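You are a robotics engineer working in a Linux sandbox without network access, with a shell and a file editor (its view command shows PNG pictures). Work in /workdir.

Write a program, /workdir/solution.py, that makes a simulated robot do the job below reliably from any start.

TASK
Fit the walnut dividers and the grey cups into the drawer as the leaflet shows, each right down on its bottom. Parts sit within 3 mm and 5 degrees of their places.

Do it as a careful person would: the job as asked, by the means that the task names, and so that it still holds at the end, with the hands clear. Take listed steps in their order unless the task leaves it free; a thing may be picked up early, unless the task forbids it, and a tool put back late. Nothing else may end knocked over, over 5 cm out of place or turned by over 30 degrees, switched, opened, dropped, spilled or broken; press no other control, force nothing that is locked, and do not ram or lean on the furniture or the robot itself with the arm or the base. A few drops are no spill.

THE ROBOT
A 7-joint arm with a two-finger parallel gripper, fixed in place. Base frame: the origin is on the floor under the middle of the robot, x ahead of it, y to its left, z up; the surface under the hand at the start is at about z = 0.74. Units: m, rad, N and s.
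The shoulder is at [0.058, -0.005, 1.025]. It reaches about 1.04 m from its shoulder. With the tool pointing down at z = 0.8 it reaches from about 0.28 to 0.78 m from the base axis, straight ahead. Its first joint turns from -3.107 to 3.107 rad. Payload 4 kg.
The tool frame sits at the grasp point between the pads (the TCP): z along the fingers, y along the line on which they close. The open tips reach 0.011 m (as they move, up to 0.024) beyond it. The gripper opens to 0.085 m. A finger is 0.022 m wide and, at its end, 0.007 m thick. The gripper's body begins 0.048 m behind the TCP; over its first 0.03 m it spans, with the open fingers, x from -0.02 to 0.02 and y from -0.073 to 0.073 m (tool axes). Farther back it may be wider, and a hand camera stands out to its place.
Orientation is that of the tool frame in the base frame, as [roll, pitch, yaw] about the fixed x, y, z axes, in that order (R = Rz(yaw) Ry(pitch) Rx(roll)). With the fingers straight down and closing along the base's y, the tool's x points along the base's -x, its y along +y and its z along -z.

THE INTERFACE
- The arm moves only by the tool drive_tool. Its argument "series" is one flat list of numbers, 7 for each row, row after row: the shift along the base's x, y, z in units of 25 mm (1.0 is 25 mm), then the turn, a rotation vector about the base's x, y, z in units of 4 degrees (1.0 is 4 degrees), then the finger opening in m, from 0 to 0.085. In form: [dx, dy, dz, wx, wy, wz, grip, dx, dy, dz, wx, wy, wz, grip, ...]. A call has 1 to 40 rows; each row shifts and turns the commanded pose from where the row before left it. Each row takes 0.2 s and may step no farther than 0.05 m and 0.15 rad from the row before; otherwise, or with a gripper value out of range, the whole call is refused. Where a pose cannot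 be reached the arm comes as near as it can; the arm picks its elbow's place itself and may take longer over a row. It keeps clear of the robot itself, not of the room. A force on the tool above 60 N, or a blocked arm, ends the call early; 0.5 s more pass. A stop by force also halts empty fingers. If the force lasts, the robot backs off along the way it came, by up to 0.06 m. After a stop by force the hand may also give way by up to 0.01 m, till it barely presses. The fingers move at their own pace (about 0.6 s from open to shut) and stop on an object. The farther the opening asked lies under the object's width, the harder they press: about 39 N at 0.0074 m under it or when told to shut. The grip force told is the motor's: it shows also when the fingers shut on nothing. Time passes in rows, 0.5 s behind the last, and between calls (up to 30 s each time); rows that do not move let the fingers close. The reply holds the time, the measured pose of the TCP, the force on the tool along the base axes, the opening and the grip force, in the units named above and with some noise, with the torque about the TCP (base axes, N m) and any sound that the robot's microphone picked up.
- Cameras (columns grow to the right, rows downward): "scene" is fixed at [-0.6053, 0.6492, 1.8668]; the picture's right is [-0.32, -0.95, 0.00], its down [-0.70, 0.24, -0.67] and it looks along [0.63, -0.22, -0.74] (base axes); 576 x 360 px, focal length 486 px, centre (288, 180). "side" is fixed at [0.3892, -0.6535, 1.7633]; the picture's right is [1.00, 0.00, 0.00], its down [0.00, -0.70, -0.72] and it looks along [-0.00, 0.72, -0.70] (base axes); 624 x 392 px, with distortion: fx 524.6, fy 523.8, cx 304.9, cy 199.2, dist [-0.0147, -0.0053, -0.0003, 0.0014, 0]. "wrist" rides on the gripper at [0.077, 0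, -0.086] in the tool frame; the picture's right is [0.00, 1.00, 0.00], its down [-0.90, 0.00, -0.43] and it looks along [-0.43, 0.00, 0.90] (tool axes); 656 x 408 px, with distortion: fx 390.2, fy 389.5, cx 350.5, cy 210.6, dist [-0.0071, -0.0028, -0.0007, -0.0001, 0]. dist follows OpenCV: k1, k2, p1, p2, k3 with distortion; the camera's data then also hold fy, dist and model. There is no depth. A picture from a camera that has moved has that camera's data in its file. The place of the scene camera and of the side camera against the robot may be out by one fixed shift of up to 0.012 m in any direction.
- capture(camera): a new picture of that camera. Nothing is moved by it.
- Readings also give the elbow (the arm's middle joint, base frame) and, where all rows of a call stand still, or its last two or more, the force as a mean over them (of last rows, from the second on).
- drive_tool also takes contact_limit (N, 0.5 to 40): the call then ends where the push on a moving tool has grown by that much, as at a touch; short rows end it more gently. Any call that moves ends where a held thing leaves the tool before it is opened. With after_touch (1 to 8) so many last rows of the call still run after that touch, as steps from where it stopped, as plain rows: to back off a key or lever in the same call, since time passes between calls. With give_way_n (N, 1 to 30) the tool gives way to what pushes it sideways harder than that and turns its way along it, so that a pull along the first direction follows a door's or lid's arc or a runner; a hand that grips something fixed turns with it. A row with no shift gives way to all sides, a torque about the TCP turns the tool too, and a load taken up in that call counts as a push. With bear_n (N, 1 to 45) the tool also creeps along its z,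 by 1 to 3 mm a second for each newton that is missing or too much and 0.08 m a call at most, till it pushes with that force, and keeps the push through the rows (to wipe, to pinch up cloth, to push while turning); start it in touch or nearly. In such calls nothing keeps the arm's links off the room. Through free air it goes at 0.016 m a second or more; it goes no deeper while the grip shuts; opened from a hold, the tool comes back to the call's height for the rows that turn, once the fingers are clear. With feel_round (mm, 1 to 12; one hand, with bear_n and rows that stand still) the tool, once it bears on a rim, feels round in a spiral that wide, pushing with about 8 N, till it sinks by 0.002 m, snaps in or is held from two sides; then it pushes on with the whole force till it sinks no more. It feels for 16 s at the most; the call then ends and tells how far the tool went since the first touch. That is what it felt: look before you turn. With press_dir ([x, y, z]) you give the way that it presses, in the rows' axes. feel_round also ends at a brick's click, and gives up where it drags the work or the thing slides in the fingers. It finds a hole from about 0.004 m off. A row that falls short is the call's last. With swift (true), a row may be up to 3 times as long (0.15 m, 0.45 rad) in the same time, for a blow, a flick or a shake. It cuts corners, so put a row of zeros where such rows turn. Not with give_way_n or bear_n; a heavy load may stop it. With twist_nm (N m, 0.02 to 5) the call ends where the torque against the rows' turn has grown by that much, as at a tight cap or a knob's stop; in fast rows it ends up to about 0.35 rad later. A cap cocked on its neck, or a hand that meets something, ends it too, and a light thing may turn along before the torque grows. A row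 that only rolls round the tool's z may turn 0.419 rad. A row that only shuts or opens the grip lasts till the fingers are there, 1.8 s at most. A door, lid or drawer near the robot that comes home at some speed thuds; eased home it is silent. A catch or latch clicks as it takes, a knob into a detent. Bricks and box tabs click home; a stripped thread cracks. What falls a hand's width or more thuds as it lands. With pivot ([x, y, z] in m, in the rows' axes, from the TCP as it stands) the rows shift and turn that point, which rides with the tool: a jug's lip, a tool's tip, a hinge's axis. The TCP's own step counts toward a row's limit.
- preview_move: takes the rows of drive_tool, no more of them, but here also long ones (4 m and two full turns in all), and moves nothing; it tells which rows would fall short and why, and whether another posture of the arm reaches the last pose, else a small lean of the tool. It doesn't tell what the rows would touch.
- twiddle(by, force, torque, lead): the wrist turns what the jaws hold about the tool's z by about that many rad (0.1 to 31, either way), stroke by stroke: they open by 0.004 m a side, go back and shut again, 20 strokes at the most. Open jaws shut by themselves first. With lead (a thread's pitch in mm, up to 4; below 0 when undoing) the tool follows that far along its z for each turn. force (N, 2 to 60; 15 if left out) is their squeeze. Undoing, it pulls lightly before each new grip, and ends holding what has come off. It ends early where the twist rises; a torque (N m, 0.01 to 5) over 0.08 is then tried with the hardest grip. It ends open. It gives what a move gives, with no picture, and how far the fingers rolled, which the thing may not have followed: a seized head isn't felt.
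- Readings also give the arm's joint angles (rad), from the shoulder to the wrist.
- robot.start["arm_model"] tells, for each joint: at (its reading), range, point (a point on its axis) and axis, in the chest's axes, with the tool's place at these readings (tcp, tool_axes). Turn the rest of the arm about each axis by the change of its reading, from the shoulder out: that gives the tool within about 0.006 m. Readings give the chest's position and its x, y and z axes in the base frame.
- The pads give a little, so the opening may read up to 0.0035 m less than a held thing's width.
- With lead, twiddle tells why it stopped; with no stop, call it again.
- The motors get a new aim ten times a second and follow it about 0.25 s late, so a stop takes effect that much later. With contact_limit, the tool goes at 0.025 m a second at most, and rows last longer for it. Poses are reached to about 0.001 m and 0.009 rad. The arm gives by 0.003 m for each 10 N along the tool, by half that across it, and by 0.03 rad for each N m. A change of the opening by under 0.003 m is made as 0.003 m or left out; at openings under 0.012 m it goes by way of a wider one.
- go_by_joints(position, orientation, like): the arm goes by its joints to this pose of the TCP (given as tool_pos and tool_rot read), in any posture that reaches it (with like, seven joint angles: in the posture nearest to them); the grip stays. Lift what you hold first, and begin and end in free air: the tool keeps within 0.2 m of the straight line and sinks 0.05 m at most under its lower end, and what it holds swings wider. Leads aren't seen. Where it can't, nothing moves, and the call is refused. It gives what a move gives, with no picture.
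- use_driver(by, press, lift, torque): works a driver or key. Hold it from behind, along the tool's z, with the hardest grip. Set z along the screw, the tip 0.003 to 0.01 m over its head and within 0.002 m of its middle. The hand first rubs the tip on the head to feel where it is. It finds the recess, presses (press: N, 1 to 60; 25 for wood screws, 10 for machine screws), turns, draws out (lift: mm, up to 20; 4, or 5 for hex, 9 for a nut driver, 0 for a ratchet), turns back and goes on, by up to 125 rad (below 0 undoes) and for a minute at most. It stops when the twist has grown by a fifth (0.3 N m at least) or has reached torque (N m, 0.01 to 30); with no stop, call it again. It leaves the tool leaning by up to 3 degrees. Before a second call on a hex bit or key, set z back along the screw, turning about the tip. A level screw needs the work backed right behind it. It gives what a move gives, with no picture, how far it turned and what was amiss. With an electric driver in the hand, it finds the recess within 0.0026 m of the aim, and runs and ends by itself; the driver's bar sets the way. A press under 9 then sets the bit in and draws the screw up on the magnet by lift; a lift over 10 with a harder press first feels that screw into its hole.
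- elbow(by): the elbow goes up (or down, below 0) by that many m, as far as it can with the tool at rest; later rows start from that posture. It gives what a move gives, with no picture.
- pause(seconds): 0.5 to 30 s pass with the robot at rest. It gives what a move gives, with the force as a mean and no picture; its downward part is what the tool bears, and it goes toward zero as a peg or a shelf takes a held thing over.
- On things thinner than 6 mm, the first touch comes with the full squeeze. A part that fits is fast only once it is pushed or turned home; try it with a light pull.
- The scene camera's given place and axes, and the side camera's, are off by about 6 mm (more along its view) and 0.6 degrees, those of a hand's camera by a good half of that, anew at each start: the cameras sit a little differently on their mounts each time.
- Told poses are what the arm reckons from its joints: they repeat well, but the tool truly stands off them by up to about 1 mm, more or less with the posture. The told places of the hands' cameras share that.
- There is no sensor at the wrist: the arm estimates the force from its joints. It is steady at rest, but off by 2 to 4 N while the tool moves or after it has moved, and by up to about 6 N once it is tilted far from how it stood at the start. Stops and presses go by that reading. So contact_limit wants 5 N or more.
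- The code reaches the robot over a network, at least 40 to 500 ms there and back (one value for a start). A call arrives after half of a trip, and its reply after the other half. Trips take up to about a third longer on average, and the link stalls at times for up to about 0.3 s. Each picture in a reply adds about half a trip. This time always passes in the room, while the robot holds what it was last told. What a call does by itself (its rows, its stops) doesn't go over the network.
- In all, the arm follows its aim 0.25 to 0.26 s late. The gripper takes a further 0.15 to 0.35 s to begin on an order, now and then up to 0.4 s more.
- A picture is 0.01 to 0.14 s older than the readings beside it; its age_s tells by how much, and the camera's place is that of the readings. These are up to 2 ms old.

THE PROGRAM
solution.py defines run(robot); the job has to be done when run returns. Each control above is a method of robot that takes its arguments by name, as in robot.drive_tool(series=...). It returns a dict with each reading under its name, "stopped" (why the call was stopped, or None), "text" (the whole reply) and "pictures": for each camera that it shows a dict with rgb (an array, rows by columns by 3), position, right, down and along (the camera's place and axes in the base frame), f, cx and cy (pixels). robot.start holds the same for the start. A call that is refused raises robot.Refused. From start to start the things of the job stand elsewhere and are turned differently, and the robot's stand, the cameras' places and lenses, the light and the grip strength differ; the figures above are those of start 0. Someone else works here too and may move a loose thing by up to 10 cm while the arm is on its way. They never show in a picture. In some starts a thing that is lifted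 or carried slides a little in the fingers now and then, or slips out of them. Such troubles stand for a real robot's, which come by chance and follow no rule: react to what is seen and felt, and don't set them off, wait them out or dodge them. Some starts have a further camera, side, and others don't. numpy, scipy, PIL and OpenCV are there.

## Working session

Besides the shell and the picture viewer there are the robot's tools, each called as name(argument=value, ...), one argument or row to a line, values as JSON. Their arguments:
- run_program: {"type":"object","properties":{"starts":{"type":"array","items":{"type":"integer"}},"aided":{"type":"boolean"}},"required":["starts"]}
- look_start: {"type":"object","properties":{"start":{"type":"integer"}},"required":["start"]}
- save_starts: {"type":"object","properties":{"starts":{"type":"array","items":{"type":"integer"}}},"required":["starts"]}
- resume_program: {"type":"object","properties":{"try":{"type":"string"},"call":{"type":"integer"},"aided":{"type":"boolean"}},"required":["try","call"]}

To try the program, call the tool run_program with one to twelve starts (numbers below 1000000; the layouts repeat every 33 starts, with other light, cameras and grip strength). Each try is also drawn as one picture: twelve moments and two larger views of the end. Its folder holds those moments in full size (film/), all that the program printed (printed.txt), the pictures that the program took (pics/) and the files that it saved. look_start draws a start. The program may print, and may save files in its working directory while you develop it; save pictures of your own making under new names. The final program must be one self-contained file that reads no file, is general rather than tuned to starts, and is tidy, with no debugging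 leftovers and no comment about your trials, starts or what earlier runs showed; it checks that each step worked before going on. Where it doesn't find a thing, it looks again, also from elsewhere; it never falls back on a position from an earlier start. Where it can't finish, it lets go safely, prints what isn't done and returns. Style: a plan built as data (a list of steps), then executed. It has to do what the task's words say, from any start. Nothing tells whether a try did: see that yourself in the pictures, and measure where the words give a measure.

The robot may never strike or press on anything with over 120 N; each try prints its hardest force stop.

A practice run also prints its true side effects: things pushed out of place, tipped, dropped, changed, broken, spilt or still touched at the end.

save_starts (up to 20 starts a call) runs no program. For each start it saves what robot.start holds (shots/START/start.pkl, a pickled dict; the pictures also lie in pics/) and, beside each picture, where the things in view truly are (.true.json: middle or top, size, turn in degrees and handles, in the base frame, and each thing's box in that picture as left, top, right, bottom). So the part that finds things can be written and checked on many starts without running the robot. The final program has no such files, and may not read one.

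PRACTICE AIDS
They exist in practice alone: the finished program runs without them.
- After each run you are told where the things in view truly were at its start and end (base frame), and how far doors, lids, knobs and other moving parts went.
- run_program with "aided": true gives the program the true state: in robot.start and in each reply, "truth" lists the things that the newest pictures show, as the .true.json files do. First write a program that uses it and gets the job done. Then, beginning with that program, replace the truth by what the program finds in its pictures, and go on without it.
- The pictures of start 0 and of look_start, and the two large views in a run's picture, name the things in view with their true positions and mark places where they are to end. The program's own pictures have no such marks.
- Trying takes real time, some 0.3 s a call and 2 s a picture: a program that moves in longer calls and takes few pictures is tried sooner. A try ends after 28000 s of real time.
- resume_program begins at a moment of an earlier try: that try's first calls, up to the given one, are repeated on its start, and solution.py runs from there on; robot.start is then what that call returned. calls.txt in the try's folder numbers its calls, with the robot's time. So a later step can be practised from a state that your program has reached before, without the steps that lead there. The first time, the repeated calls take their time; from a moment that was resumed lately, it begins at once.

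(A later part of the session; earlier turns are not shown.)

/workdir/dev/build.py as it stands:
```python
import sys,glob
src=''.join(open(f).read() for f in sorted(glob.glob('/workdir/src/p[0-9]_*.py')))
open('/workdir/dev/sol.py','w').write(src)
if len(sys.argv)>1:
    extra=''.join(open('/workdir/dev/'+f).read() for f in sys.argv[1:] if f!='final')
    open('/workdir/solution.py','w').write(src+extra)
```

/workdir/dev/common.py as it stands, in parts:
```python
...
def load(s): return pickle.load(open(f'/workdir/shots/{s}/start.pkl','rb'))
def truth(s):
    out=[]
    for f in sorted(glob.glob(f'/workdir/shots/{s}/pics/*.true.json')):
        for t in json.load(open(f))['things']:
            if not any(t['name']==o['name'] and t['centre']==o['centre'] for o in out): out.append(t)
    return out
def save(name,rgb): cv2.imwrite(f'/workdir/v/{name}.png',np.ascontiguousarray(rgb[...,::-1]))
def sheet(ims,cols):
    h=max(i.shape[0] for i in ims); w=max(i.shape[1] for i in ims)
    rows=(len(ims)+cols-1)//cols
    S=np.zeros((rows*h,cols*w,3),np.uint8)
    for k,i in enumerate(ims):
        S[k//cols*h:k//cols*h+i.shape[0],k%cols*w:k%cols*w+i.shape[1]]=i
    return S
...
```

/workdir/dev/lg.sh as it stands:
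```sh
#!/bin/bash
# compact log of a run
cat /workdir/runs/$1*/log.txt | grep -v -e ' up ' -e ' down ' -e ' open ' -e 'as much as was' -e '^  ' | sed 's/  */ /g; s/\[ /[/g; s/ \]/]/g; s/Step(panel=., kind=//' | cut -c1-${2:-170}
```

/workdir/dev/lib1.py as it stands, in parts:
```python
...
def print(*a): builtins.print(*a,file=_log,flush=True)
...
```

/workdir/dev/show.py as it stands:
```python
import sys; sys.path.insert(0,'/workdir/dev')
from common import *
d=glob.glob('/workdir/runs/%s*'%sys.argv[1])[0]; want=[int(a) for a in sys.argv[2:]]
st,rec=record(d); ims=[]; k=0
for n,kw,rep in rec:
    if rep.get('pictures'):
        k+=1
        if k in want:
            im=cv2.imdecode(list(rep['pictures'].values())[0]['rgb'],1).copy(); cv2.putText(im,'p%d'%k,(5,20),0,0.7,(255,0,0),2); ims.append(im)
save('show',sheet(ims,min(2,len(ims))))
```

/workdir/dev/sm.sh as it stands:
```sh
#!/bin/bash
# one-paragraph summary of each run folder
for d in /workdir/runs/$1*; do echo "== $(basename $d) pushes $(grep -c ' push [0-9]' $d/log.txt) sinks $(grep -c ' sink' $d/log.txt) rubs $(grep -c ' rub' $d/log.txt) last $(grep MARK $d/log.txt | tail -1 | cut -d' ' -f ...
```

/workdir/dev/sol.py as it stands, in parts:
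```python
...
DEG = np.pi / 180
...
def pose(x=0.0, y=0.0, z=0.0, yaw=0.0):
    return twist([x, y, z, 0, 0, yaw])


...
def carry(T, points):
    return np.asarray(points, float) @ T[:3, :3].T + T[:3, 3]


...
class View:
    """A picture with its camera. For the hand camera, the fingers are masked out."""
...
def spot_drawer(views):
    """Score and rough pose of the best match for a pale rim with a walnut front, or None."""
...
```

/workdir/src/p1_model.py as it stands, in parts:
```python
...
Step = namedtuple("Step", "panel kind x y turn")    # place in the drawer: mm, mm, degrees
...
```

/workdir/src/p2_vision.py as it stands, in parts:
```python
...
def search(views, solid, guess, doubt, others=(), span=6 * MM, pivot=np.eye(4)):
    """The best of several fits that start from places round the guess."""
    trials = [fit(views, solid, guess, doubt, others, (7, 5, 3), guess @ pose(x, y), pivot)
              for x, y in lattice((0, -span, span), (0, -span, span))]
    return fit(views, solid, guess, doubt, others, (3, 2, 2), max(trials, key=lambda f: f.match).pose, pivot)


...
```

View /workdir/start0/pics/000_scene.png

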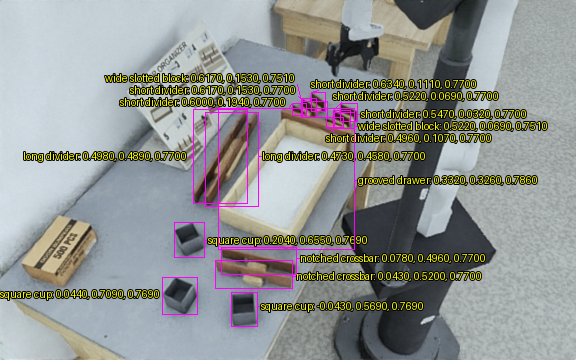

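```bash
cd /workdir/dev; ./sm.sh 024 140 | head -80; ./lg.sh 024_start13 200 | tail -22; ./lg.sh 021_start19 200 | tail -12
```

```text
== 024_start1 pushes 27 sinks 41 rubs 0 last MARK 11 call 373 t 624.5 real 1113.8 cpu 41.35
#86 p29 TROUBLE the crossbar does not go in
#90 p29 put back 0 7.35 [1.  0.7 2.2]
#92 p29 put back 1 7.56 [1.2 0.8 0.5]
#94 p29 put back -1 6.25 [0.5 1.3 0.7]
#165 p49 TROUBLE the short divider does not go in
#169 p49 put back 0 4.4 [1.  1.3 0.8]
#204 p59 TROUBLE the short divider does not go in
#208 p59 put back 0 5.4 [0.4 2.2 1.4]
#313 p88 TROUBLE the short divider does not go in
#317 p88 put back 0 1.2 [-0.1  1.5  1.4]
#408 p114 TROUBLE the cup does not go in
#410 p114   !! drive_tool stopped in row 6: the held thing left the tool []
#410 p114 CRASH Trouble('the arm was stopped on its way: stopped in row 6: the held thing left the tool; the commanded pose is now the measu
#30 p14 survey 13 
== 024_start10 pushes 27 sinks 53 rubs 0 last MARK 11 call 483 t 801.2 real 1412.41 cpu 48.93
#79 p28 TROUBLE the long divider does not go in
#83 p28 put back 0 16.1 [-0.1  0.7  1.4]
#85 p28 put back 1 16.1 [0.5 1.1 1.8]
#87 p28 put back -1 2.2 [0.3 1.4 0.8]
#123 p38 TROUBLE the long divider does not go in
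#127 p38 put back 0 0.02 [0.1 0.4 0.3]
#137 p40 TROUBLE the long divider has slid in the fingers
#141 p40 put back 0 13.8 [0.1 0.6 3. ]
#143 p40 put back 1 13.7 [1.3 1.  2.7]
#145 p40 put back -1 -0.51 [-1.9  0.4 -0.4]
#155 p42 TROUBLE the long divider has slid in the fingers
#159 p42 put back 0 12.51 [ 0.7 -0.1 -0.2]
#161 p42 put back 1 12.42 [ 0.2 -0.8 -0.2]
#163 p42 put back -1 -0.49 [0.4 0.1 0.1]
#267 p70 TROUBLE the short divider does not go in
#271 p70 put back 0 17.4 [0.7 0.6 0.4]
#273 p70 put back 1 3.3 [ 0.2  0.9 -0.7]
#299 p76 TROUBLE the short divider has slid in the fingers
#303 p76 put back 0 17.28 [-0.9  1.9 -1.7]
#305 p76 put back 1 16.38 [ 0.   0.8 -1. ]
#307 p76 put back -1 16.18 [ 1.5  1.3 -0.8]
#309 p76 put back 2 1.78 [1.2 1.  0.9]
#346 p87 TROUBLE the short divider does not go in
#350 p87 put back 0 3.2 [0.4 1.  1.1]
#459 p118 TROUBLE the cup does not go in
#463 p118 put back 0 4.5 [1.  0.7 0.4]
#518 p134 TROUBLE the cup does not go in
#520 p134   !! drive_tool stopped in row 12: the held thing left the tool []
#520 p134 CRASH Trouble('the arm was stopped on its way: stopped in row 12: the held thing left the tool; the commanded pose is now the meas
#29 p14 survey 13 
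== 024_start11 pushes 19 sinks 24 rubs 0 last MARK 10 call 256 t 435.6 real 799.49 cpu 32.13
#148 p46 TROUBLE the short divider does not go in
#152 p46 put back 0 3.9 [ 2.5 -1.4  0.6]
#178 p52 TROUBLE the short divider has slid in the fingers
#182 p52 put back 0 -3.51 [ 0.9 -1.7  1.6]
#291 p83 TROUBLE the cup does not go in
#293 p83   !! drive_tool stopped in row 8: the held thing left the tool []
#293 p83 CRASH Trouble('the arm was stopped on its way: stopped in row 8: the held thing left the tool; the commanded pose is now the measur
#31 p14 survey 13 
== 024_start12 pushes 22 sinks 13 rubs 0 last MARK 12 call 245 t 497.1 real 836.15 cpu 29.86
#253 p72 TROUBLE the cup has slid in the fingers
#257 p72 put back 0 -1.9 [-0.5 -1.6  3.7]
#29 p14 survey 13 
== 024_start13 pushes 12 sinks 8 rubs 0 last MARK 8 call 180 t 315.1 real 518.65 cpu 21.86
#54 p20 TROUBLE the long divider has slid in the fingers
#58 p20 put back 0 -1.13 [ 1.1  0.  -0.5]
#187 p53   !! drive_tool stopped in row 1: the held thing left the tool []
#187 p53 TROUBLE the arm was stopped on its way: stopped in row 1: the held thing left the tool; the commanded pose is now the measured one
#191 p56 CRASH Trouble('the arm was stopped on its way: stopped in row 1: the held thing left the tool; the commanded pose is now the measur
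#29 p14 survey 13 
== 024_start14 pushes 22 sinks 13 rubs 0 last MARK 12 call 241 t 410.2 real 701.3 cpu 29.12
#29 p14 survey 13 
== 024_start2 pushes 23 sinks 13 rubs 0 last MARK 12 call 243 t 449.1 real 739.46 cpu 29.1
#29 p14 survey 13 
== 024_start3 pushes 22 sinks 13 rubs 0 last MARK 12 call 239 t 463.9 real 743.52 cpu 29.02
#29 p14 survey 13 
== 024_start6 pushes 22 sinks 13 rubs 0 last MARK 12 call 241 t 463.3 real 773.3 cpu 29.05
#30 p14 survey 13 
== 024_start7 pushes 24 sinks 20 rubs 0 last MARK 12 call 299 t 498.4 real 855.58 cpu 35.21
#122 p38 TROUBLE the short divider has slid in the fingers
#126 p38 put back 0 10.45 [ 1.  -1.2 -0.2]
#128 p38 put back 1 8.55 [ 1.3 -0.5  2.4]
#130 p38 put back -1 7.35 [ 0.5 -0.7  0.5]
#132 p38 put back 2 6.75 [ 0.8 -1.6  2. ]
#162 p47 MARK 7 call 162 t 284.2
#164 p48 'short divider', x=0, y=69, turn=90) tilt 0.03 roll 69.08 seen 0.92 97 [0.63 1.89 -0.15 -0.02 -0.04 0.83] [-0.11 0.65 -0.42 1.63 0.31 0.93 1.]
#167 p48 shut 6.0 [-0.58 0.29 -0.23 0.22 0.08 0.] [1.5 0. 0.4] 25.5
#170 p49 hand 0.97 50 [-0.41 -0.13 0.54 -0.01 -0.25 0.02]
#170 p49 drawer 0.9 [0.33 -0.17 -0.44 0.06 0.12 -0.16] ends [98.36 98.56] TRUE short d=[-0. 0.3 -0.2] tilt 0 z [99. 143.]
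#171 p49 anchor [0.11 0.17 -0.37 0.09 -0.34 0.06]
#172 p49 settle [-0.26 -0.02 62.3 -0.18 -0.3 0.06]
#173 p49 push 68.0 [-0.6 -0.] True [-1.04 0.06 54.8 -0.18 -0.3 0.18] [-0.4 0.1 0.3]
#174 p50 hand 0.94 50 [0.03 0.01 -0.27 0.01 -0.2 0.03]
#174 p50 drawer 0.91 [-0.27 0.01 -0.29 0.05 0.11 0.07] ends [63.24 63.35] TRUE short d=[-0.5 -0.4 0.4] tilt 0 z [63. 108.]
#175 p50 push 52.5 [0. 0.] True [-0.19 0.26 39.5 0.06 0.42 -0.] [0.3 -0.3 1.]
#176 p51 hand 0.93 34 [0.1 -0. 0.16 0.02 0.33 -0.]
#176 p51 drawer 0.9 [0.04 -0.14 -0.14 0.04 0.1 -0.11] ends [48.04 47.94] TRUE short d=[-0.1 -0.4 0.] tilt 0 z [48. 92.]
#177 p51 sink [0. 0.] True [0.12 0.35 0.44 0.02 -0.12 0.11] [-0.6 -1.6 6.6]
#180 p52 seated 0.97 74 [0. 0.28 -1.25 -0.02 -1.52 0.17] TRUE short d=[-0.1 -0. 0.7] tilt 0 z [9. 53.]
#180 p52 MARK 8 call 180 t 315.1
#182 p53 'short divider', x=-66, y=69, turn=90) tilt 0.05 roll 14.96 seen 0.92 96 [0.38 0.08 -0.1 -0.01 -0.04 0.83] [0.41 0.91 -0.26 1.06 0.22 1.2 0.15]
#185 p53 shut 6.0 [-0.67 0.16 0.89 0.11 0.23 0.15] [-0.1 0.1 0.5] 25.8
#187 p53 !! drive_tool stopped in row 1: the held thing left the tool []
#187 p53 TROUBLE the arm was stopped on its way: stopped in row 1: the held thing left the tool; the commanded pose is now the measured one
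#191 p56 CRASH Trouble('the arm was stopped on its way: stopped in row 1: the held thing left the tool; the commanded pose is now the measured one') [' File "solution.py", line 608, in glide', ' raise
#191 p56 real 518.65 cpu 21.86
#2 p1 drawer 0.86 [561.21 103.82 738.5 -4.13 -4.21 -1569.71]
#12 p5 calib [(0.86, 995), (0.84, 756), (0.85, 829), (0.89, 586), (0.88, 726)] [1.68 -3.24 -1.55 -0.2 -5.43 1.86] [564.64 104.9 739.85 -1.77 -0.71 -1572.4]
#30 p14 survey 13 [('cu', -409, 26), ('cu', -385, 203), ('cu', -462, -85), ('lo', 87, 195), ('lo', 81, 235), ('cr', -259, 15), ('cr', -301, 20), ('sh', 357, 84), ('sh', 372, -21), ('sh', 402, 75), ('s
#30 p14 MARK 0 call 30 t 65.2
#32 p15 'long divider', x=0, y=34.5, turn=0) tilt 0.5 roll 97.02 seen 0.87 274 [-0.02 -0.28 -0.06 0.05 -0.02 -0.07] [0.08 0.95 -0.51 0.64 0.41 1.51 1.35]
#35 p15 shut 8.8 [0.18 -0.26 0.31 -0.19 -0.09 -0.04] [0.6 -0.7 0.8] 31.9
#36 p15 !! drive_tool stopped in row 8: the held thing left the tool []
#36 p15 TROUBLE the long divider did not come up: stopped in row 8: the held thing left the tool; the commanded pose is now the measured one
#38 p17 CRASH Trouble('the long divider did not come up: stopped in row 8: the held thing left the tool; the commanded pose is now the measured one') [' File "solution.py", line 953, in pick', ' raise
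#38 p17 real 94.23 cpu 8.17
```

```bash
cd /workdir/dev; cat t7.py; cat t16.py; cat t17.py; cat t18.py; cat ../shots/0/pics/000_scene.true.json | python3 -c "
import json,sys
for t in json.load(sys.stdin)['things']: print({k:v for k,v in t.items() if k not in ('box',)})" | cut -c1-330
```

```text
from t5 import *
import sol
for s in range(33):
    tr=truth(s); d=[t for t in tr if 'drawer' in t['name'] and 'grooved' in t['name']]
    if not d:
        D=spot_drawer([View(load(s)['pictures']['scene'])])[1]
    else: D=pose(*d[0]['centre'][:2],.74,d[0]['yaw']*DEG)@pose(-.0095)
    parts=[Part(NAME[t['name']],pose(*t['centre'][:2],t['foot_top_z'][0],(t['yaw']+(90 if t['size'][0]<.01 else 0))*DEG)) for t in tr if t['name'] in NAME]
    filled=DRAWER; out=[]; t0=time.time(); n=len(parts)
    for st in PLAN:
        among=[p for p in parts if p.kind==st.kind]
        if not among: out.append('--'); continue
        try:
            g=choose_grasp(st,parts,D,filled,among); parts=[p for p in parts if p is not g.part]
            b=44-(carry(inv(g.part.pose)@g.tool,[0,0,.0238])[2]/MM-11*abs(g.tool[2,0])); dist=DRAWER.distance(carry(inv(D)@g.part.pose,[[0,0,.04]]))/MM
            out.append(('b%d(%d):'%(round(b),dist) if st.kind!='cup' and b<24 else '')+'%d%s'%(round(np.degrees(np.arcsin(g.tool[2,0]))),'*' if stretch(raised(g.tool,.02))>.724 else ''))
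        except Trouble: out.append('XX%d'%(DRAWER.distance(carry(inv(D)@among[0].pose,[[0,0,.04]]))/MM))
        filled=filled.joined(KINDS[st.kind].solid,seat_of(st))
    print(s,n,' '.join(out),'%.1f'%(time.time()-t0))
# first in-hand pictures of each carry: estimated slide against the truth
import sys,re; sys.path.insert(0,'/workdir/dev')
from common import *
import sol
from sol import *
from multiprocessing import Pool
sol.note=lambda *a:None
U=np.repeat([MM,DEG],3)
def cases(d):
    marks=pickle.load(open(d+'/marks.pkl','rb')); mount=marks[0][2]['mount']
    st,rec=record(d); V=views(d,mount); out=[]
    L=open(d+'/log.txt').read().split('\n')
    for i,l in enumerate(L):
        if 'Step(' in l and 'shut' in L[i+1] and 'hand' in L[i+2]:
            kind=re.search("kind='([^']*)'",l).group(1); p0=int(l.split()[1][1:]); c=int(L[i+1].split()[0][1:]); p1=int(L[i+2].split()[1][1:])
            r=rec[c-1][2]; T=pose(*r['tool_pos']); T[:3,:3]=Rotation.from_euler('xyz',r['tool_rot']).as_matrix()
            v0,v1=V[p0-1],V[p1-1]; K=KINDS[kind]; hz=K.solid.bounds[2,1]/2
            t0=min(v0.truth,key=lambda t:norm(np.array(t['centre'])-T[:3,3])+('block' in t['name'])); t1=min(v1.truth,key=lambda t:norm(np.array(t['centre'])-v1.tool[:3,3]))
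            yaw=heading(T); 
            f=search([v0],K.solid,pose(*t0['centre'][:2],TABLE_Z+K.foot,(t0['yaw']*DEG if kind=='long divider' else yaw)),(5,5,.3,.1,.1,4),span=4*MM)
            held=inv(T)@f.pose; held[1,3]=0
            true=carry(inv(v1.tool),t1['centre'])-carry(inv(T),t0['centre'])
            out.append((d[-7:],kind,v1,held,true/MM))
    return out
def work(d):
    return [(a,k,v,h,t) for a,k,v,h,t in cases(d)]
if __name__=='__main__':
    with Pool(6) as P: C=sum(P.map(work,sorted(glob.glob('/workdir/runs/024*'))),[])
    for c in C: c[2].rgb=None; c[2].truth=None; c[2].image=c[2].image.astype(np.float16)
    pickle.dump(C,open('/tmp/inhand.pkl','wb')); print(len(C))
import sys; sys.path.insert(0,'/workdir/dev')
from common import *
import sol
from sol import *
U=np.repeat([MM,DEG],3)
C=pickle.load(open('/tmp/inhand.pkl','rb'))
def est(c):
    name,kind,v,held,true=c; v.image=v.image.astype(np.float32); so=KINDS[kind].solid
    guess=v.tool@held; pivot=inv(held)@pose(z=.02)
    fits=[fit([v],so,guess,(.3,2,8,.1,.3,.4),(),(7,5,3,2,2),raised(guess,-z*MM),pivot) for z in (0,4,8,12,16)]
    f=max(fits,key=lambda f:f.match); v.image=None
    return untwist(inv(guess@pivot)@f.pose@pivot)/U,f.match,fits[0].match
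R=[est(c) for c in C]
for kind in KINDS:
    E=np.array([[*r[0][[0,2,4]],r[1]] for c,r in zip(C,R) if c[1]==kind and norm(c[4][[0,2]])<2])
    print(kind,len(E),'unslid median',np.median(E,0),'std',E.std(0),'min',E.min(0),'max',E.max(0))
    for c,r in zip(C,R):
        if c[1]==kind and (norm(c[4][[0,2]])>=2 or abs(r[0][2]-np.median(E[:,1]))>1.5): print('   ',c[0],'true',c[4][[0,2]].round(1),'est',r[0][[0,2,4]].round(1),round(r[1],2),round(r[2],2))
# pre-grasp pictures
import sys,re; sys.path.insert(0,'/workdir/dev')
from common import *
import sol
from sol import *
U=np.repeat([MM,DEG],3)
out=[]
for d in sorted(glob.glob('/workdir/runs/024*')):
    marks=pickle.load(open(d+'/marks.pkl','rb')); mount=marks[0][2]['mount']
    L=open(d+'/log.txt').read().split('\n'); idx=[(int(l.split()[1][1:]),re.search("kind='([^']*)'",l).group(1),int(L[i+1].split()[0][1:]),l) for i,l in enumerate(L) if 'Step(' in l and 'shut' in L[i+1]]
    V=views(d,mount,only=[i[0] for i in idx]); st,rec=record(d)
    for p,kind,c,l in idx:
        v=V[p-1]; tp=np.array(rec[c-1][2]['tool_pos'])
        things=[(t['name'],t['centre'],t['yaw']) for t in v.truth]
        t=min([t for t in things if 'block' not in t[0]],key=lambda t:norm(np.array(t[1])-tp))
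        out.append((d[-7:],p,kind,v.rgb,v.camera,v.tool,t,things,tp))
pickle.dump((out,{k:x for k,x in st['pictures']['wrist'].items() if k!='rgb'}),open('/tmp/pre.pkl','wb'))
ims=[]
for name,p,kind,rgb,cam,tool,t,things,tp in out:
    yaw=heading(tool); e=carry(pose(yaw=-yaw),(tp-t[1]))[:2]/MM
    if abs(e[0])>2.2 and abs(tool[2,2])>0.999:
        print(name,p,kind,e); im=rgb[:300,220:480].copy(); cv2.putText(im,name[-3:]+' p%d'%p,(5,290),0,0.5,(255,0,0),1); ims.append(im)
save('show',sheet(ims[:10],5))
{'name': 'long divider', 'centre': [0.473, 0.458, 0.77], 'size': [0.395, 0.009, 0.044], 'yaw': -38.0, 'tilt': 0, 'foot_top_z': [0.748, 0.792]}
{'name': 'long divider', 'centre': [0.498, 0.489, 0.77], 'size': [0.395, 0.009, 0.044], 'yaw': -38.0, 'tilt': 0, 'foot_top_z': [0.748, 0.792]}
{'name': 'notched crossbar', 'centre': [0.043, 0.52, 0.77], 'size': [0.006, 0.202, 0.044], 'yaw': -34.0, 'tilt': 0, 'foot_top_z': [0.748, 0.792]}
{'name': 'notched crossbar', 'centre': [0.078, 0.496, 0.77], 'size': [0.006, 0.202, 0.044], 'yaw': -34.0, 'tilt': 0, 'foot_top_z': [0.748, 0.792]}
{'name': 'short divider', 'centre': [0.496, 0.107, 0.77], 'size': [0.006, 0.065, 0.044], 'yaw': -56.0, 'tilt': 0, 'foot_top_z': [0.748, 0.792]}
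{'name': 'short divider', 'centre': [0.522, 0.069, 0.77], 'size': [0.006, 0.065, 0.044], 'yaw': -56.0, 'tilt': 0, 'foot_top_z': [0.748, 0.792]}
{'name': 'short divider', 'centre': [0.547, 0.032, 0.77], 'size': [0.006, 0.065, 0.044], 'yaw': -56.0, 'tilt': 0, 'foot_top_z': [0.748, 0.792]}
{'name': 'short divider', 'centre': [0.6, 0.194, 0.77], 'size': [0.006, 0.065, 0.044], 'yaw': -68.0, 'tilt': 0, 'foot_top_z': [0.748, 0.792]}
{'name': 'short divider', 'centre': [0.617, 0.153, 0.77], 'size': [0.006, 0.065, 0.044], 'yaw': -68.0, 'tilt': 0, 'foot_top_z': [0.748, 0.792]}
{'name': 'short divider', 'centre': [0.634, 0.111, 0.77], 'size': [0.006, 0.065, 0.044], 'yaw': -68.0, 'tilt': 0, 'foot_top_z': [0.748, 0.792]}
{'name': 'square cup', 'centre': [-0.043, 0.569, 0.769], 'size': [0.057, 0.057, 0.058], 'yaw': -103.0, 'tilt': 0, 'foot_top_z': [0.74, 0.798]}
{'name': 'square cup', 'centre': [0.044, 0.709, 0.769], 'size': [0.057, 0.057, 0.058], 'yaw': -135.0, 'tilt': 0, 'foot_top_z': [0.74, 0.798]}
{'name': 'square cup', 'centre': [0.204, 0.655, 0.769], 'size': [0.057, 0.057, 0.058], 'yaw': -78.0, 'tilt': 0, 'foot_top_z': [0.74, 0.798]}
{'name': 'wide slotted block', 'centre': [0.522, 0.069, 0.751], 'size': [0.13, 0.05, 0.022], 'yaw': -56.0, 'tilt': 0, 'foot_top_z': [0.74, 0.762]}
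{'name': 'grooved drawer', 'centre': [0.332, 0.326, 0.786], 'size': [0.433, 0.248, 0.092], 'yaw': -45.0, 'tilt': 0, 'foot_top_z': [0.74, 0.832]}
{'name': 'wide slotted block', 'centre': [0.617, 0.153, 0.751], 'size': [0.13, 0.05, 0.022], 'yaw': -68.0, 'tilt': 0, 'foot_top_z': [0.74, 0.762]}
```

```bash
cd /workdir/dev; python3 show.py 021_start19 15 16 17 2>&1; ls ../runs/021_start19 ../runs/021_start19/film; cp ../v/show.png ../v/s19.png; python3 show.py 024_start13 53 54 55 56; cp ../v/show.png ../v/s13.png; grep -n '' ../runs/024_start13/calls.txt | tail -10 | cut -c1-200
```

```text
../runs/021_start19:
calls.txt
film
film.png
log.txt
marks.pkl
pics
printed.txt
rec.pkl
solution.py

../runs/021_start19/film:
00_0s.png
01_7s.png
02_18s.png
03_25s.png
04_30s.png
05_44s.png
06_50s.png
07_65s.png
08_72s.png
09_79s.png
10_85s.png
11_85s.png
182:182 319.1 s capture
183:183 321.0 s drive_tool
184:184 323.2 s drive_tool
185:185 324.6 s drive_tool
186:186 326.8 s drive_tool
187:187 327.4 s drive_tool
188:188 327.5 s capture
189:189 327.7 s capture
190:190 329.1 s drive_tool
191:191 329.2 s capture
```

View /workdir/v/s19.png

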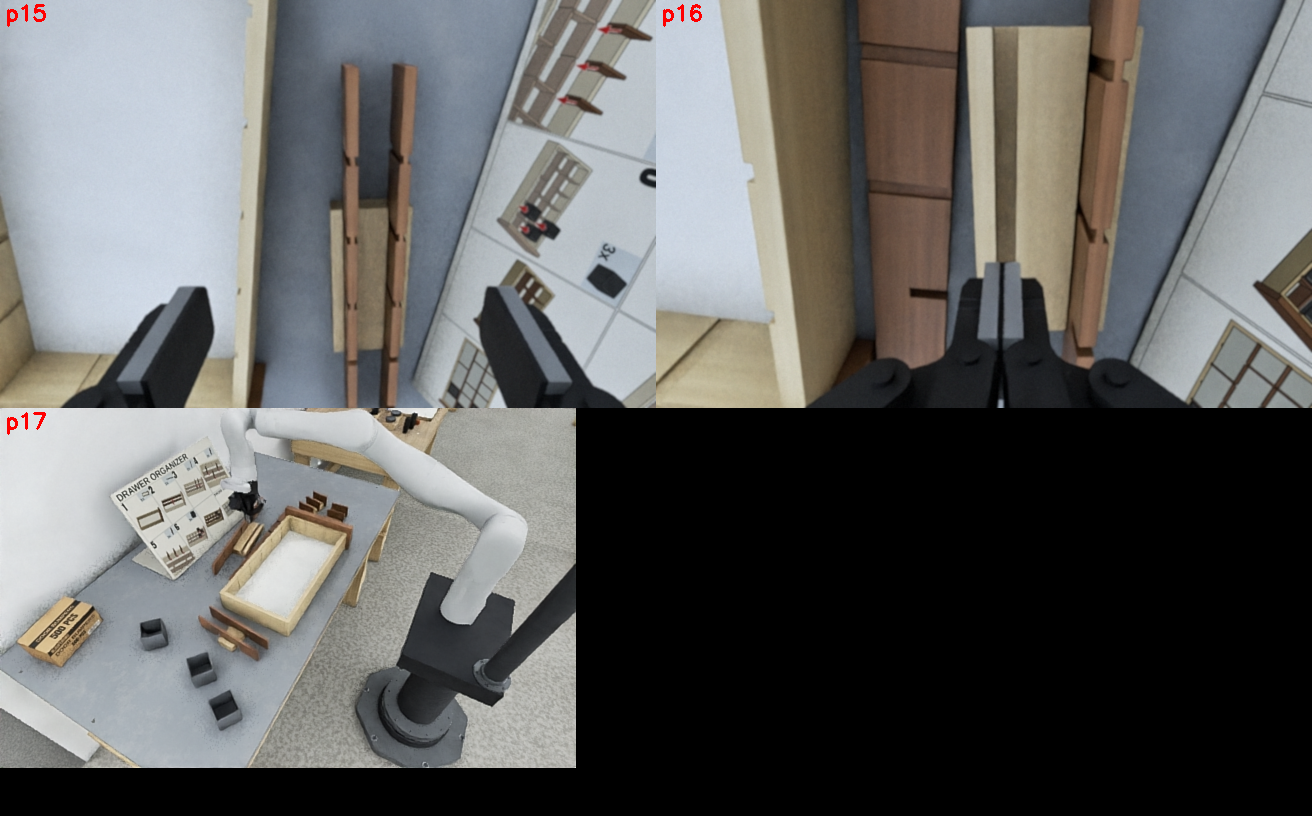

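View /workdir/v/s13.png

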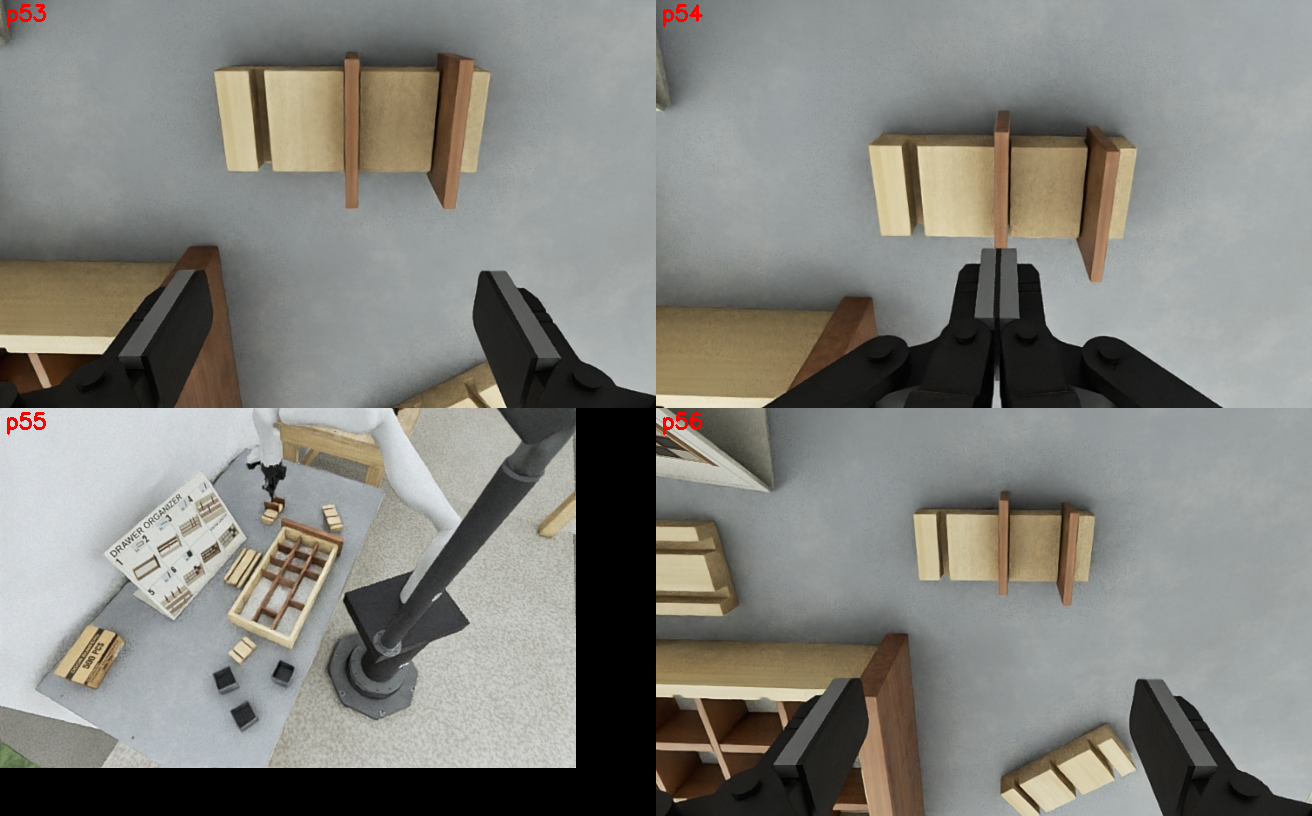

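```bash
cd /workdir/dev; python3 - <<'E'
import re,glob,numpy as np
np.set_printoptions(precision=2,suppress=True,linewidth=200)
R={}
for d in sorted(glob.glob('/workdir/runs/024*')):
    for l in open(d+'/log.txt'):
        if 'Step(' in l: kind=re.search("kind='([^']*)'",l).group(1)
        if 'seated' in l:
            m=re.search(r'seated (\S+) (\d+) \[([^\]]*)\]',l); R.setdefault(kind,[]).append([float(m.group(1)),int(m.group(2)),*map(float,m.group(3).split())])
for k,v in R.items():
    v=np.array(v); print(k,len(v)); print(' mean',v.mean(0)); print(' std ',v.std(0)); print(' min ',v.min(0)); print(' max ',v.max(0))
E
python3 build.py; python3 t7.py 2>&1 | tail -33 | cut -c1-150
```

```text
long divider 24
 mean [  0.94 264.79  -0.02   0.06   0.33  -0.05   0.06   0.03]
 std  [ 0.03 14.34  0.47  0.34  0.58  0.17  0.22  0.06]
 min  [  0.87 256.    -0.85  -0.62  -1.17  -0.42  -0.36  -0.09]
 max  [  0.99 331.     0.99   0.83   1.02   0.25   0.6    0.14]
crossbar 24
 mean [  0.97 141.83  -0.02   0.09  -2.81   0.03   0.08   0.13]
 std  [0.02 7.24 0.07 0.29 1.06 0.12 0.66 0.13]
 min  [  0.91 134.    -0.23  -0.39  -4.97  -0.08  -1.3   -0.09]
 max  [  1.   166.     0.13   0.83  -0.72   0.48   1.4    0.33]
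short divider 70
 mean [ 0.94 87.04 -0.17  0.15 -0.58  0.03 -0.1   0.12]
 std  [0.04 9.45 0.22 0.36 1.03 0.09 0.79 0.28]
 min  [ 0.82 72.   -0.59 -0.53 -4.04 -0.11 -2.26 -0.48]
 max  [  1.   128.     0.48   0.94   2.06   0.31   1.67   0.93]
cup 26
 mean [  0.77 361.62   0.1   -0.25  -0.89  -0.    -0.03   0.07]
 std  [ 0.07 11.87  0.67  0.86  1.09  0.31  0.72  0.23]
 min  [  0.53 343.    -1.64  -1.39  -1.74  -0.87  -0.95  -0.43]
 max  [  0.86 386.     1.02   3.07   4.28   0.66   2.04   0.53]
0 13 0 0 0 0 0 0 0 0 0 0 0 0 0 1.8
1 13 0 0 0 0 0 0 0 0 2 6 0 0 16 1.8
2 13 0 0 0 0 0 0 0 4 12 24 0 0 0 1.9
3 13 0 0 0 0 0 0 0 0 0 0 0 4 22 1.9
4 13 0 0 0 0 0 0 0 0 0 0 0 0 0 2.0
5 13 0 0 0 0 0 0 0 0 0 b13(44):0 0 0 4 2.2
6 13 0 0 0 0 0 0 0 0 0 0 0 0 12 1.9
7 13 0 0 0 0 0 0 b18(52):0 8 10 12 0 0 0 1.6
8 13 0 0 0 0 0 0 0 0 0 4 0 0 0 1.7
9 13 0 0 0 0 0 0 -2 0 0 0 0 0 0 2.1
10 13 0 0 0 0 0 0 0 0 0 0 0 8 38 1.4
11 13 0 0 0 0 0 0 0 0 0 0 0 0 22 2.5
12 13 0 0 0 0 0 0 0 0 0 0 0 0 18 2.2
13 13 0 0 0 0 0 0 0 0 0 0 0 0 0 2.2
14 13 0 0 0 0 0 0 0 0 0 0 0 0 12 1.7
15 13 0 0 0 0 0 0 0 0 0 0 0 0 30 2.0
16 13 0 0 0 0 0 0 0 0 0 b13(43):0 4 22 32 1.6
17 13 0 0 0 0 0 0 0 0 0 0 0 12 32 2.2
18 13 0 0 0 0 0 0 0 0 0 0 0 0 2 2.3
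19 13 0 12* 0 0 0 0 0 0 0 0 0 6 28 1.7
20 13 0 0 0 0 0 0 0 0 0 0 0 0 6* 1.9
21 13 0 0 0 0 0 0 0 0 0 b18(49):0 0 0 40 1.9
22 13 0 0 0 0 0 0 0 0 0 b18(48):0 0 16 20 2.3
23 13 0 0 0 0 0 0 0 0 10 XX21 0 4 22 2.1
24 13 0 0 0 0 0 0 0 0 0 0 0 0 18 1.7
25 13 0 0 0 0 0 0 0 0 0 0 0 0 14 1.8
26 13 0 0 0 0 0 0 0 0 0 0 0 0 12 1.7
27 13 0 0 0 0 0 0 0 0 0 b13(45):0 0 0 0 1.7
28 13 0 0 0 0 0 0 0 0 0* 2 0 0 20 1.6
29 13 0 0 0 0 0 0 0 0 0 0 4 20 36 1.7
30 13 0 0 0 0 0 0 0 0 0 XX40 0 0 14 2.0
31 13 0 0 0 0 0 0 -2 0 0 b18(44):8 0 0 0 2.0
32 13 0 14* 0 0 0 0 0 0 0 0 0 14 28 2.1
```

```bash
cd /workdir/dev; python3 - <<'E'
from common import *
import sol
from sol import *
# top-down plan of a few layouts in the drawer frame
ims=[]
for s in (23,30,19,32,16,10):
    tr=truth(s); d=[t for t in tr if 'grooved' in t['name']][0]
    D=pose(*d['centre'][:2],.74,d['yaw']*DEG)@pose(-.0095)
    im=np.full((400,660,3),255,np.uint8)
    px=lambda P:np.c_[360+carry(inv(D),P)[:,0]*550,200-carry(inv(D),P)[:,1]*550].round().astype(np.int32)
    for t in tr:
        T=pose(*t['centre'],t['yaw']*DEG); a,b=np.array(t['size'][:2])/2
        cv2.polylines(im,[px(carry(T,[(a,b,0),(a,-b,0),(-a,-b,0),(-a,b,0)]))],True,(150,60,0) if 'divider' in t['name'] or 'cross' in t['name'] else (0,0,0),1)
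    cv2.polylines(im,[px(carry(D,[(.2067,.123,0),(.2067,-.123,0)]))],False,(255,0,0),1)
    c=px(np.array([[0.06,0,0]]))[0]; 
    for r in (0.28,0.72): cv2.circle(im,tuple(map(int,c)),int(r*550),(0,160,0),1)
    cv2.putText(im,str(s),(5,20),0,0.7,(255,0,0),2); ims.append(im)
    if s in(23,30): print(s,[(t['name'][:6],(carry(inv(D),t['centre'])[:2]*1000).round().tolist(),round(t['yaw']-d['yaw'])) for t in tr if 'short' in t['name'] or 'block' in t['name']])
save('show',sheet(ims,2))
print({(t['name'],tuple(t['size'])) for s in range(33) for t in truth(s)})
E
```

```text
Traceback (most recent call last):
  File "<stdin>", line 7, in <module>
IndexError: list index out of range
```

View /workdir/v/show.png

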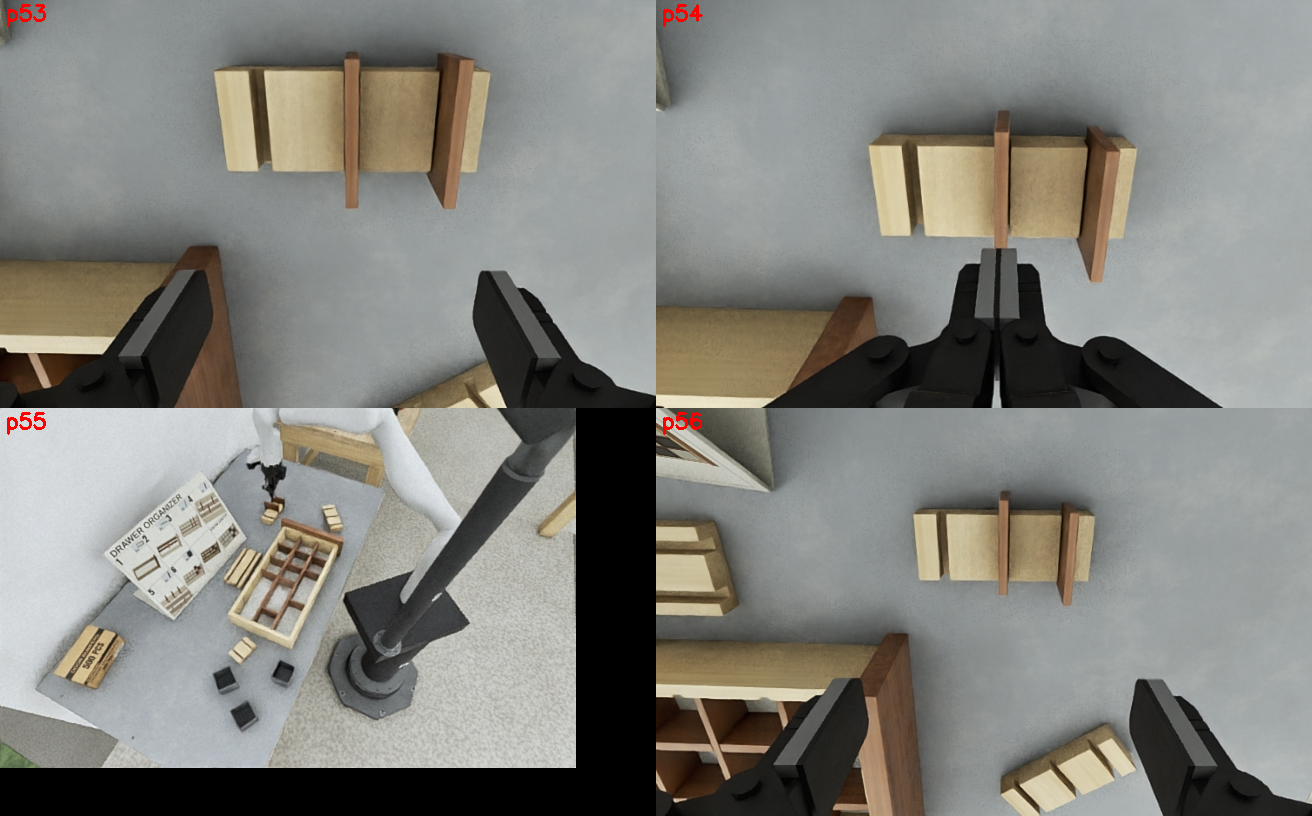

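```bash
cd /workdir/dev; cat > plan.py <<'E'
from common import *
import sol,sys
from sol import *
ims=[]
for s in map(int,sys.argv[1:]):
    tr=truth(s); d=[t for t in tr if 'grooved' in t['name']]
    D=pose(*d[0]['centre'][:2],.74,d[0]['yaw']*DEG)@pose(-.0095) if d else spot_drawer([View(load(s)['pictures']['scene'])])[1]
    im=np.full((330,660,3),255,np.uint8)
    px=lambda P:np.c_[360+carry(inv(D),P)[:,0]*550,190-carry(inv(D),P)[:,1]*550].round().astype(np.int32)
    for t in tr:
        T=pose(*t['centre'],t['yaw']*DEG); a,b=np.array(t['size'][:2])/2
        cv2.polylines(im,[px(carry(T,[(a,b,0),(a,-b,0),(-a,-b,0),(-a,b,0)]))],True,(150,60,0) if 'divider' in t['name'] or 'cross' in t['name'] else (0,0,0),1)
    cv2.polylines(im,[px(carry(D,[(.2067,.123,0),(.2067,-.123,0),(.2254,-.123,0),(.2254,.123,0)]))],True,(255,0,0),1)
    c=px(np.array([[0.06,0,0]]))[0]; 
    for r in (0.28,0.72): cv2.circle(im,tuple(map(int,c)),int(r*550),(0,160,0),1)
    cv2.putText(im,str(s),(5,20),0,0.7,(255,0,0),2); ims.append(im)
save('show',sheet(ims,2))
print({(t['name'],tuple(t['size'])) for s in range(33) for t in truth(s)})
E
python3 plan.py 23 30 19 32 16 10
```

```text
{('short divider', (0.006, 0.065, 0.044)), ('long slotted block', (0.072, 0.16, 0.022)), ('wide slotted block', (0.13, 0.05, 0.022)), ('long divider', (0.395, 0.009, 0.044)), ('narrow slotted block', (0.076, 0.048, 0.022)), ('notched crossbar', (0.006, 0.202, 0.044)), ('grooved drawer', (0.433, 0.248, 0.092)), ('drawer leaflet', (0.42, 0.193, 0.265)), ('square cup', (0.057, 0.057, 0.058))}
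```

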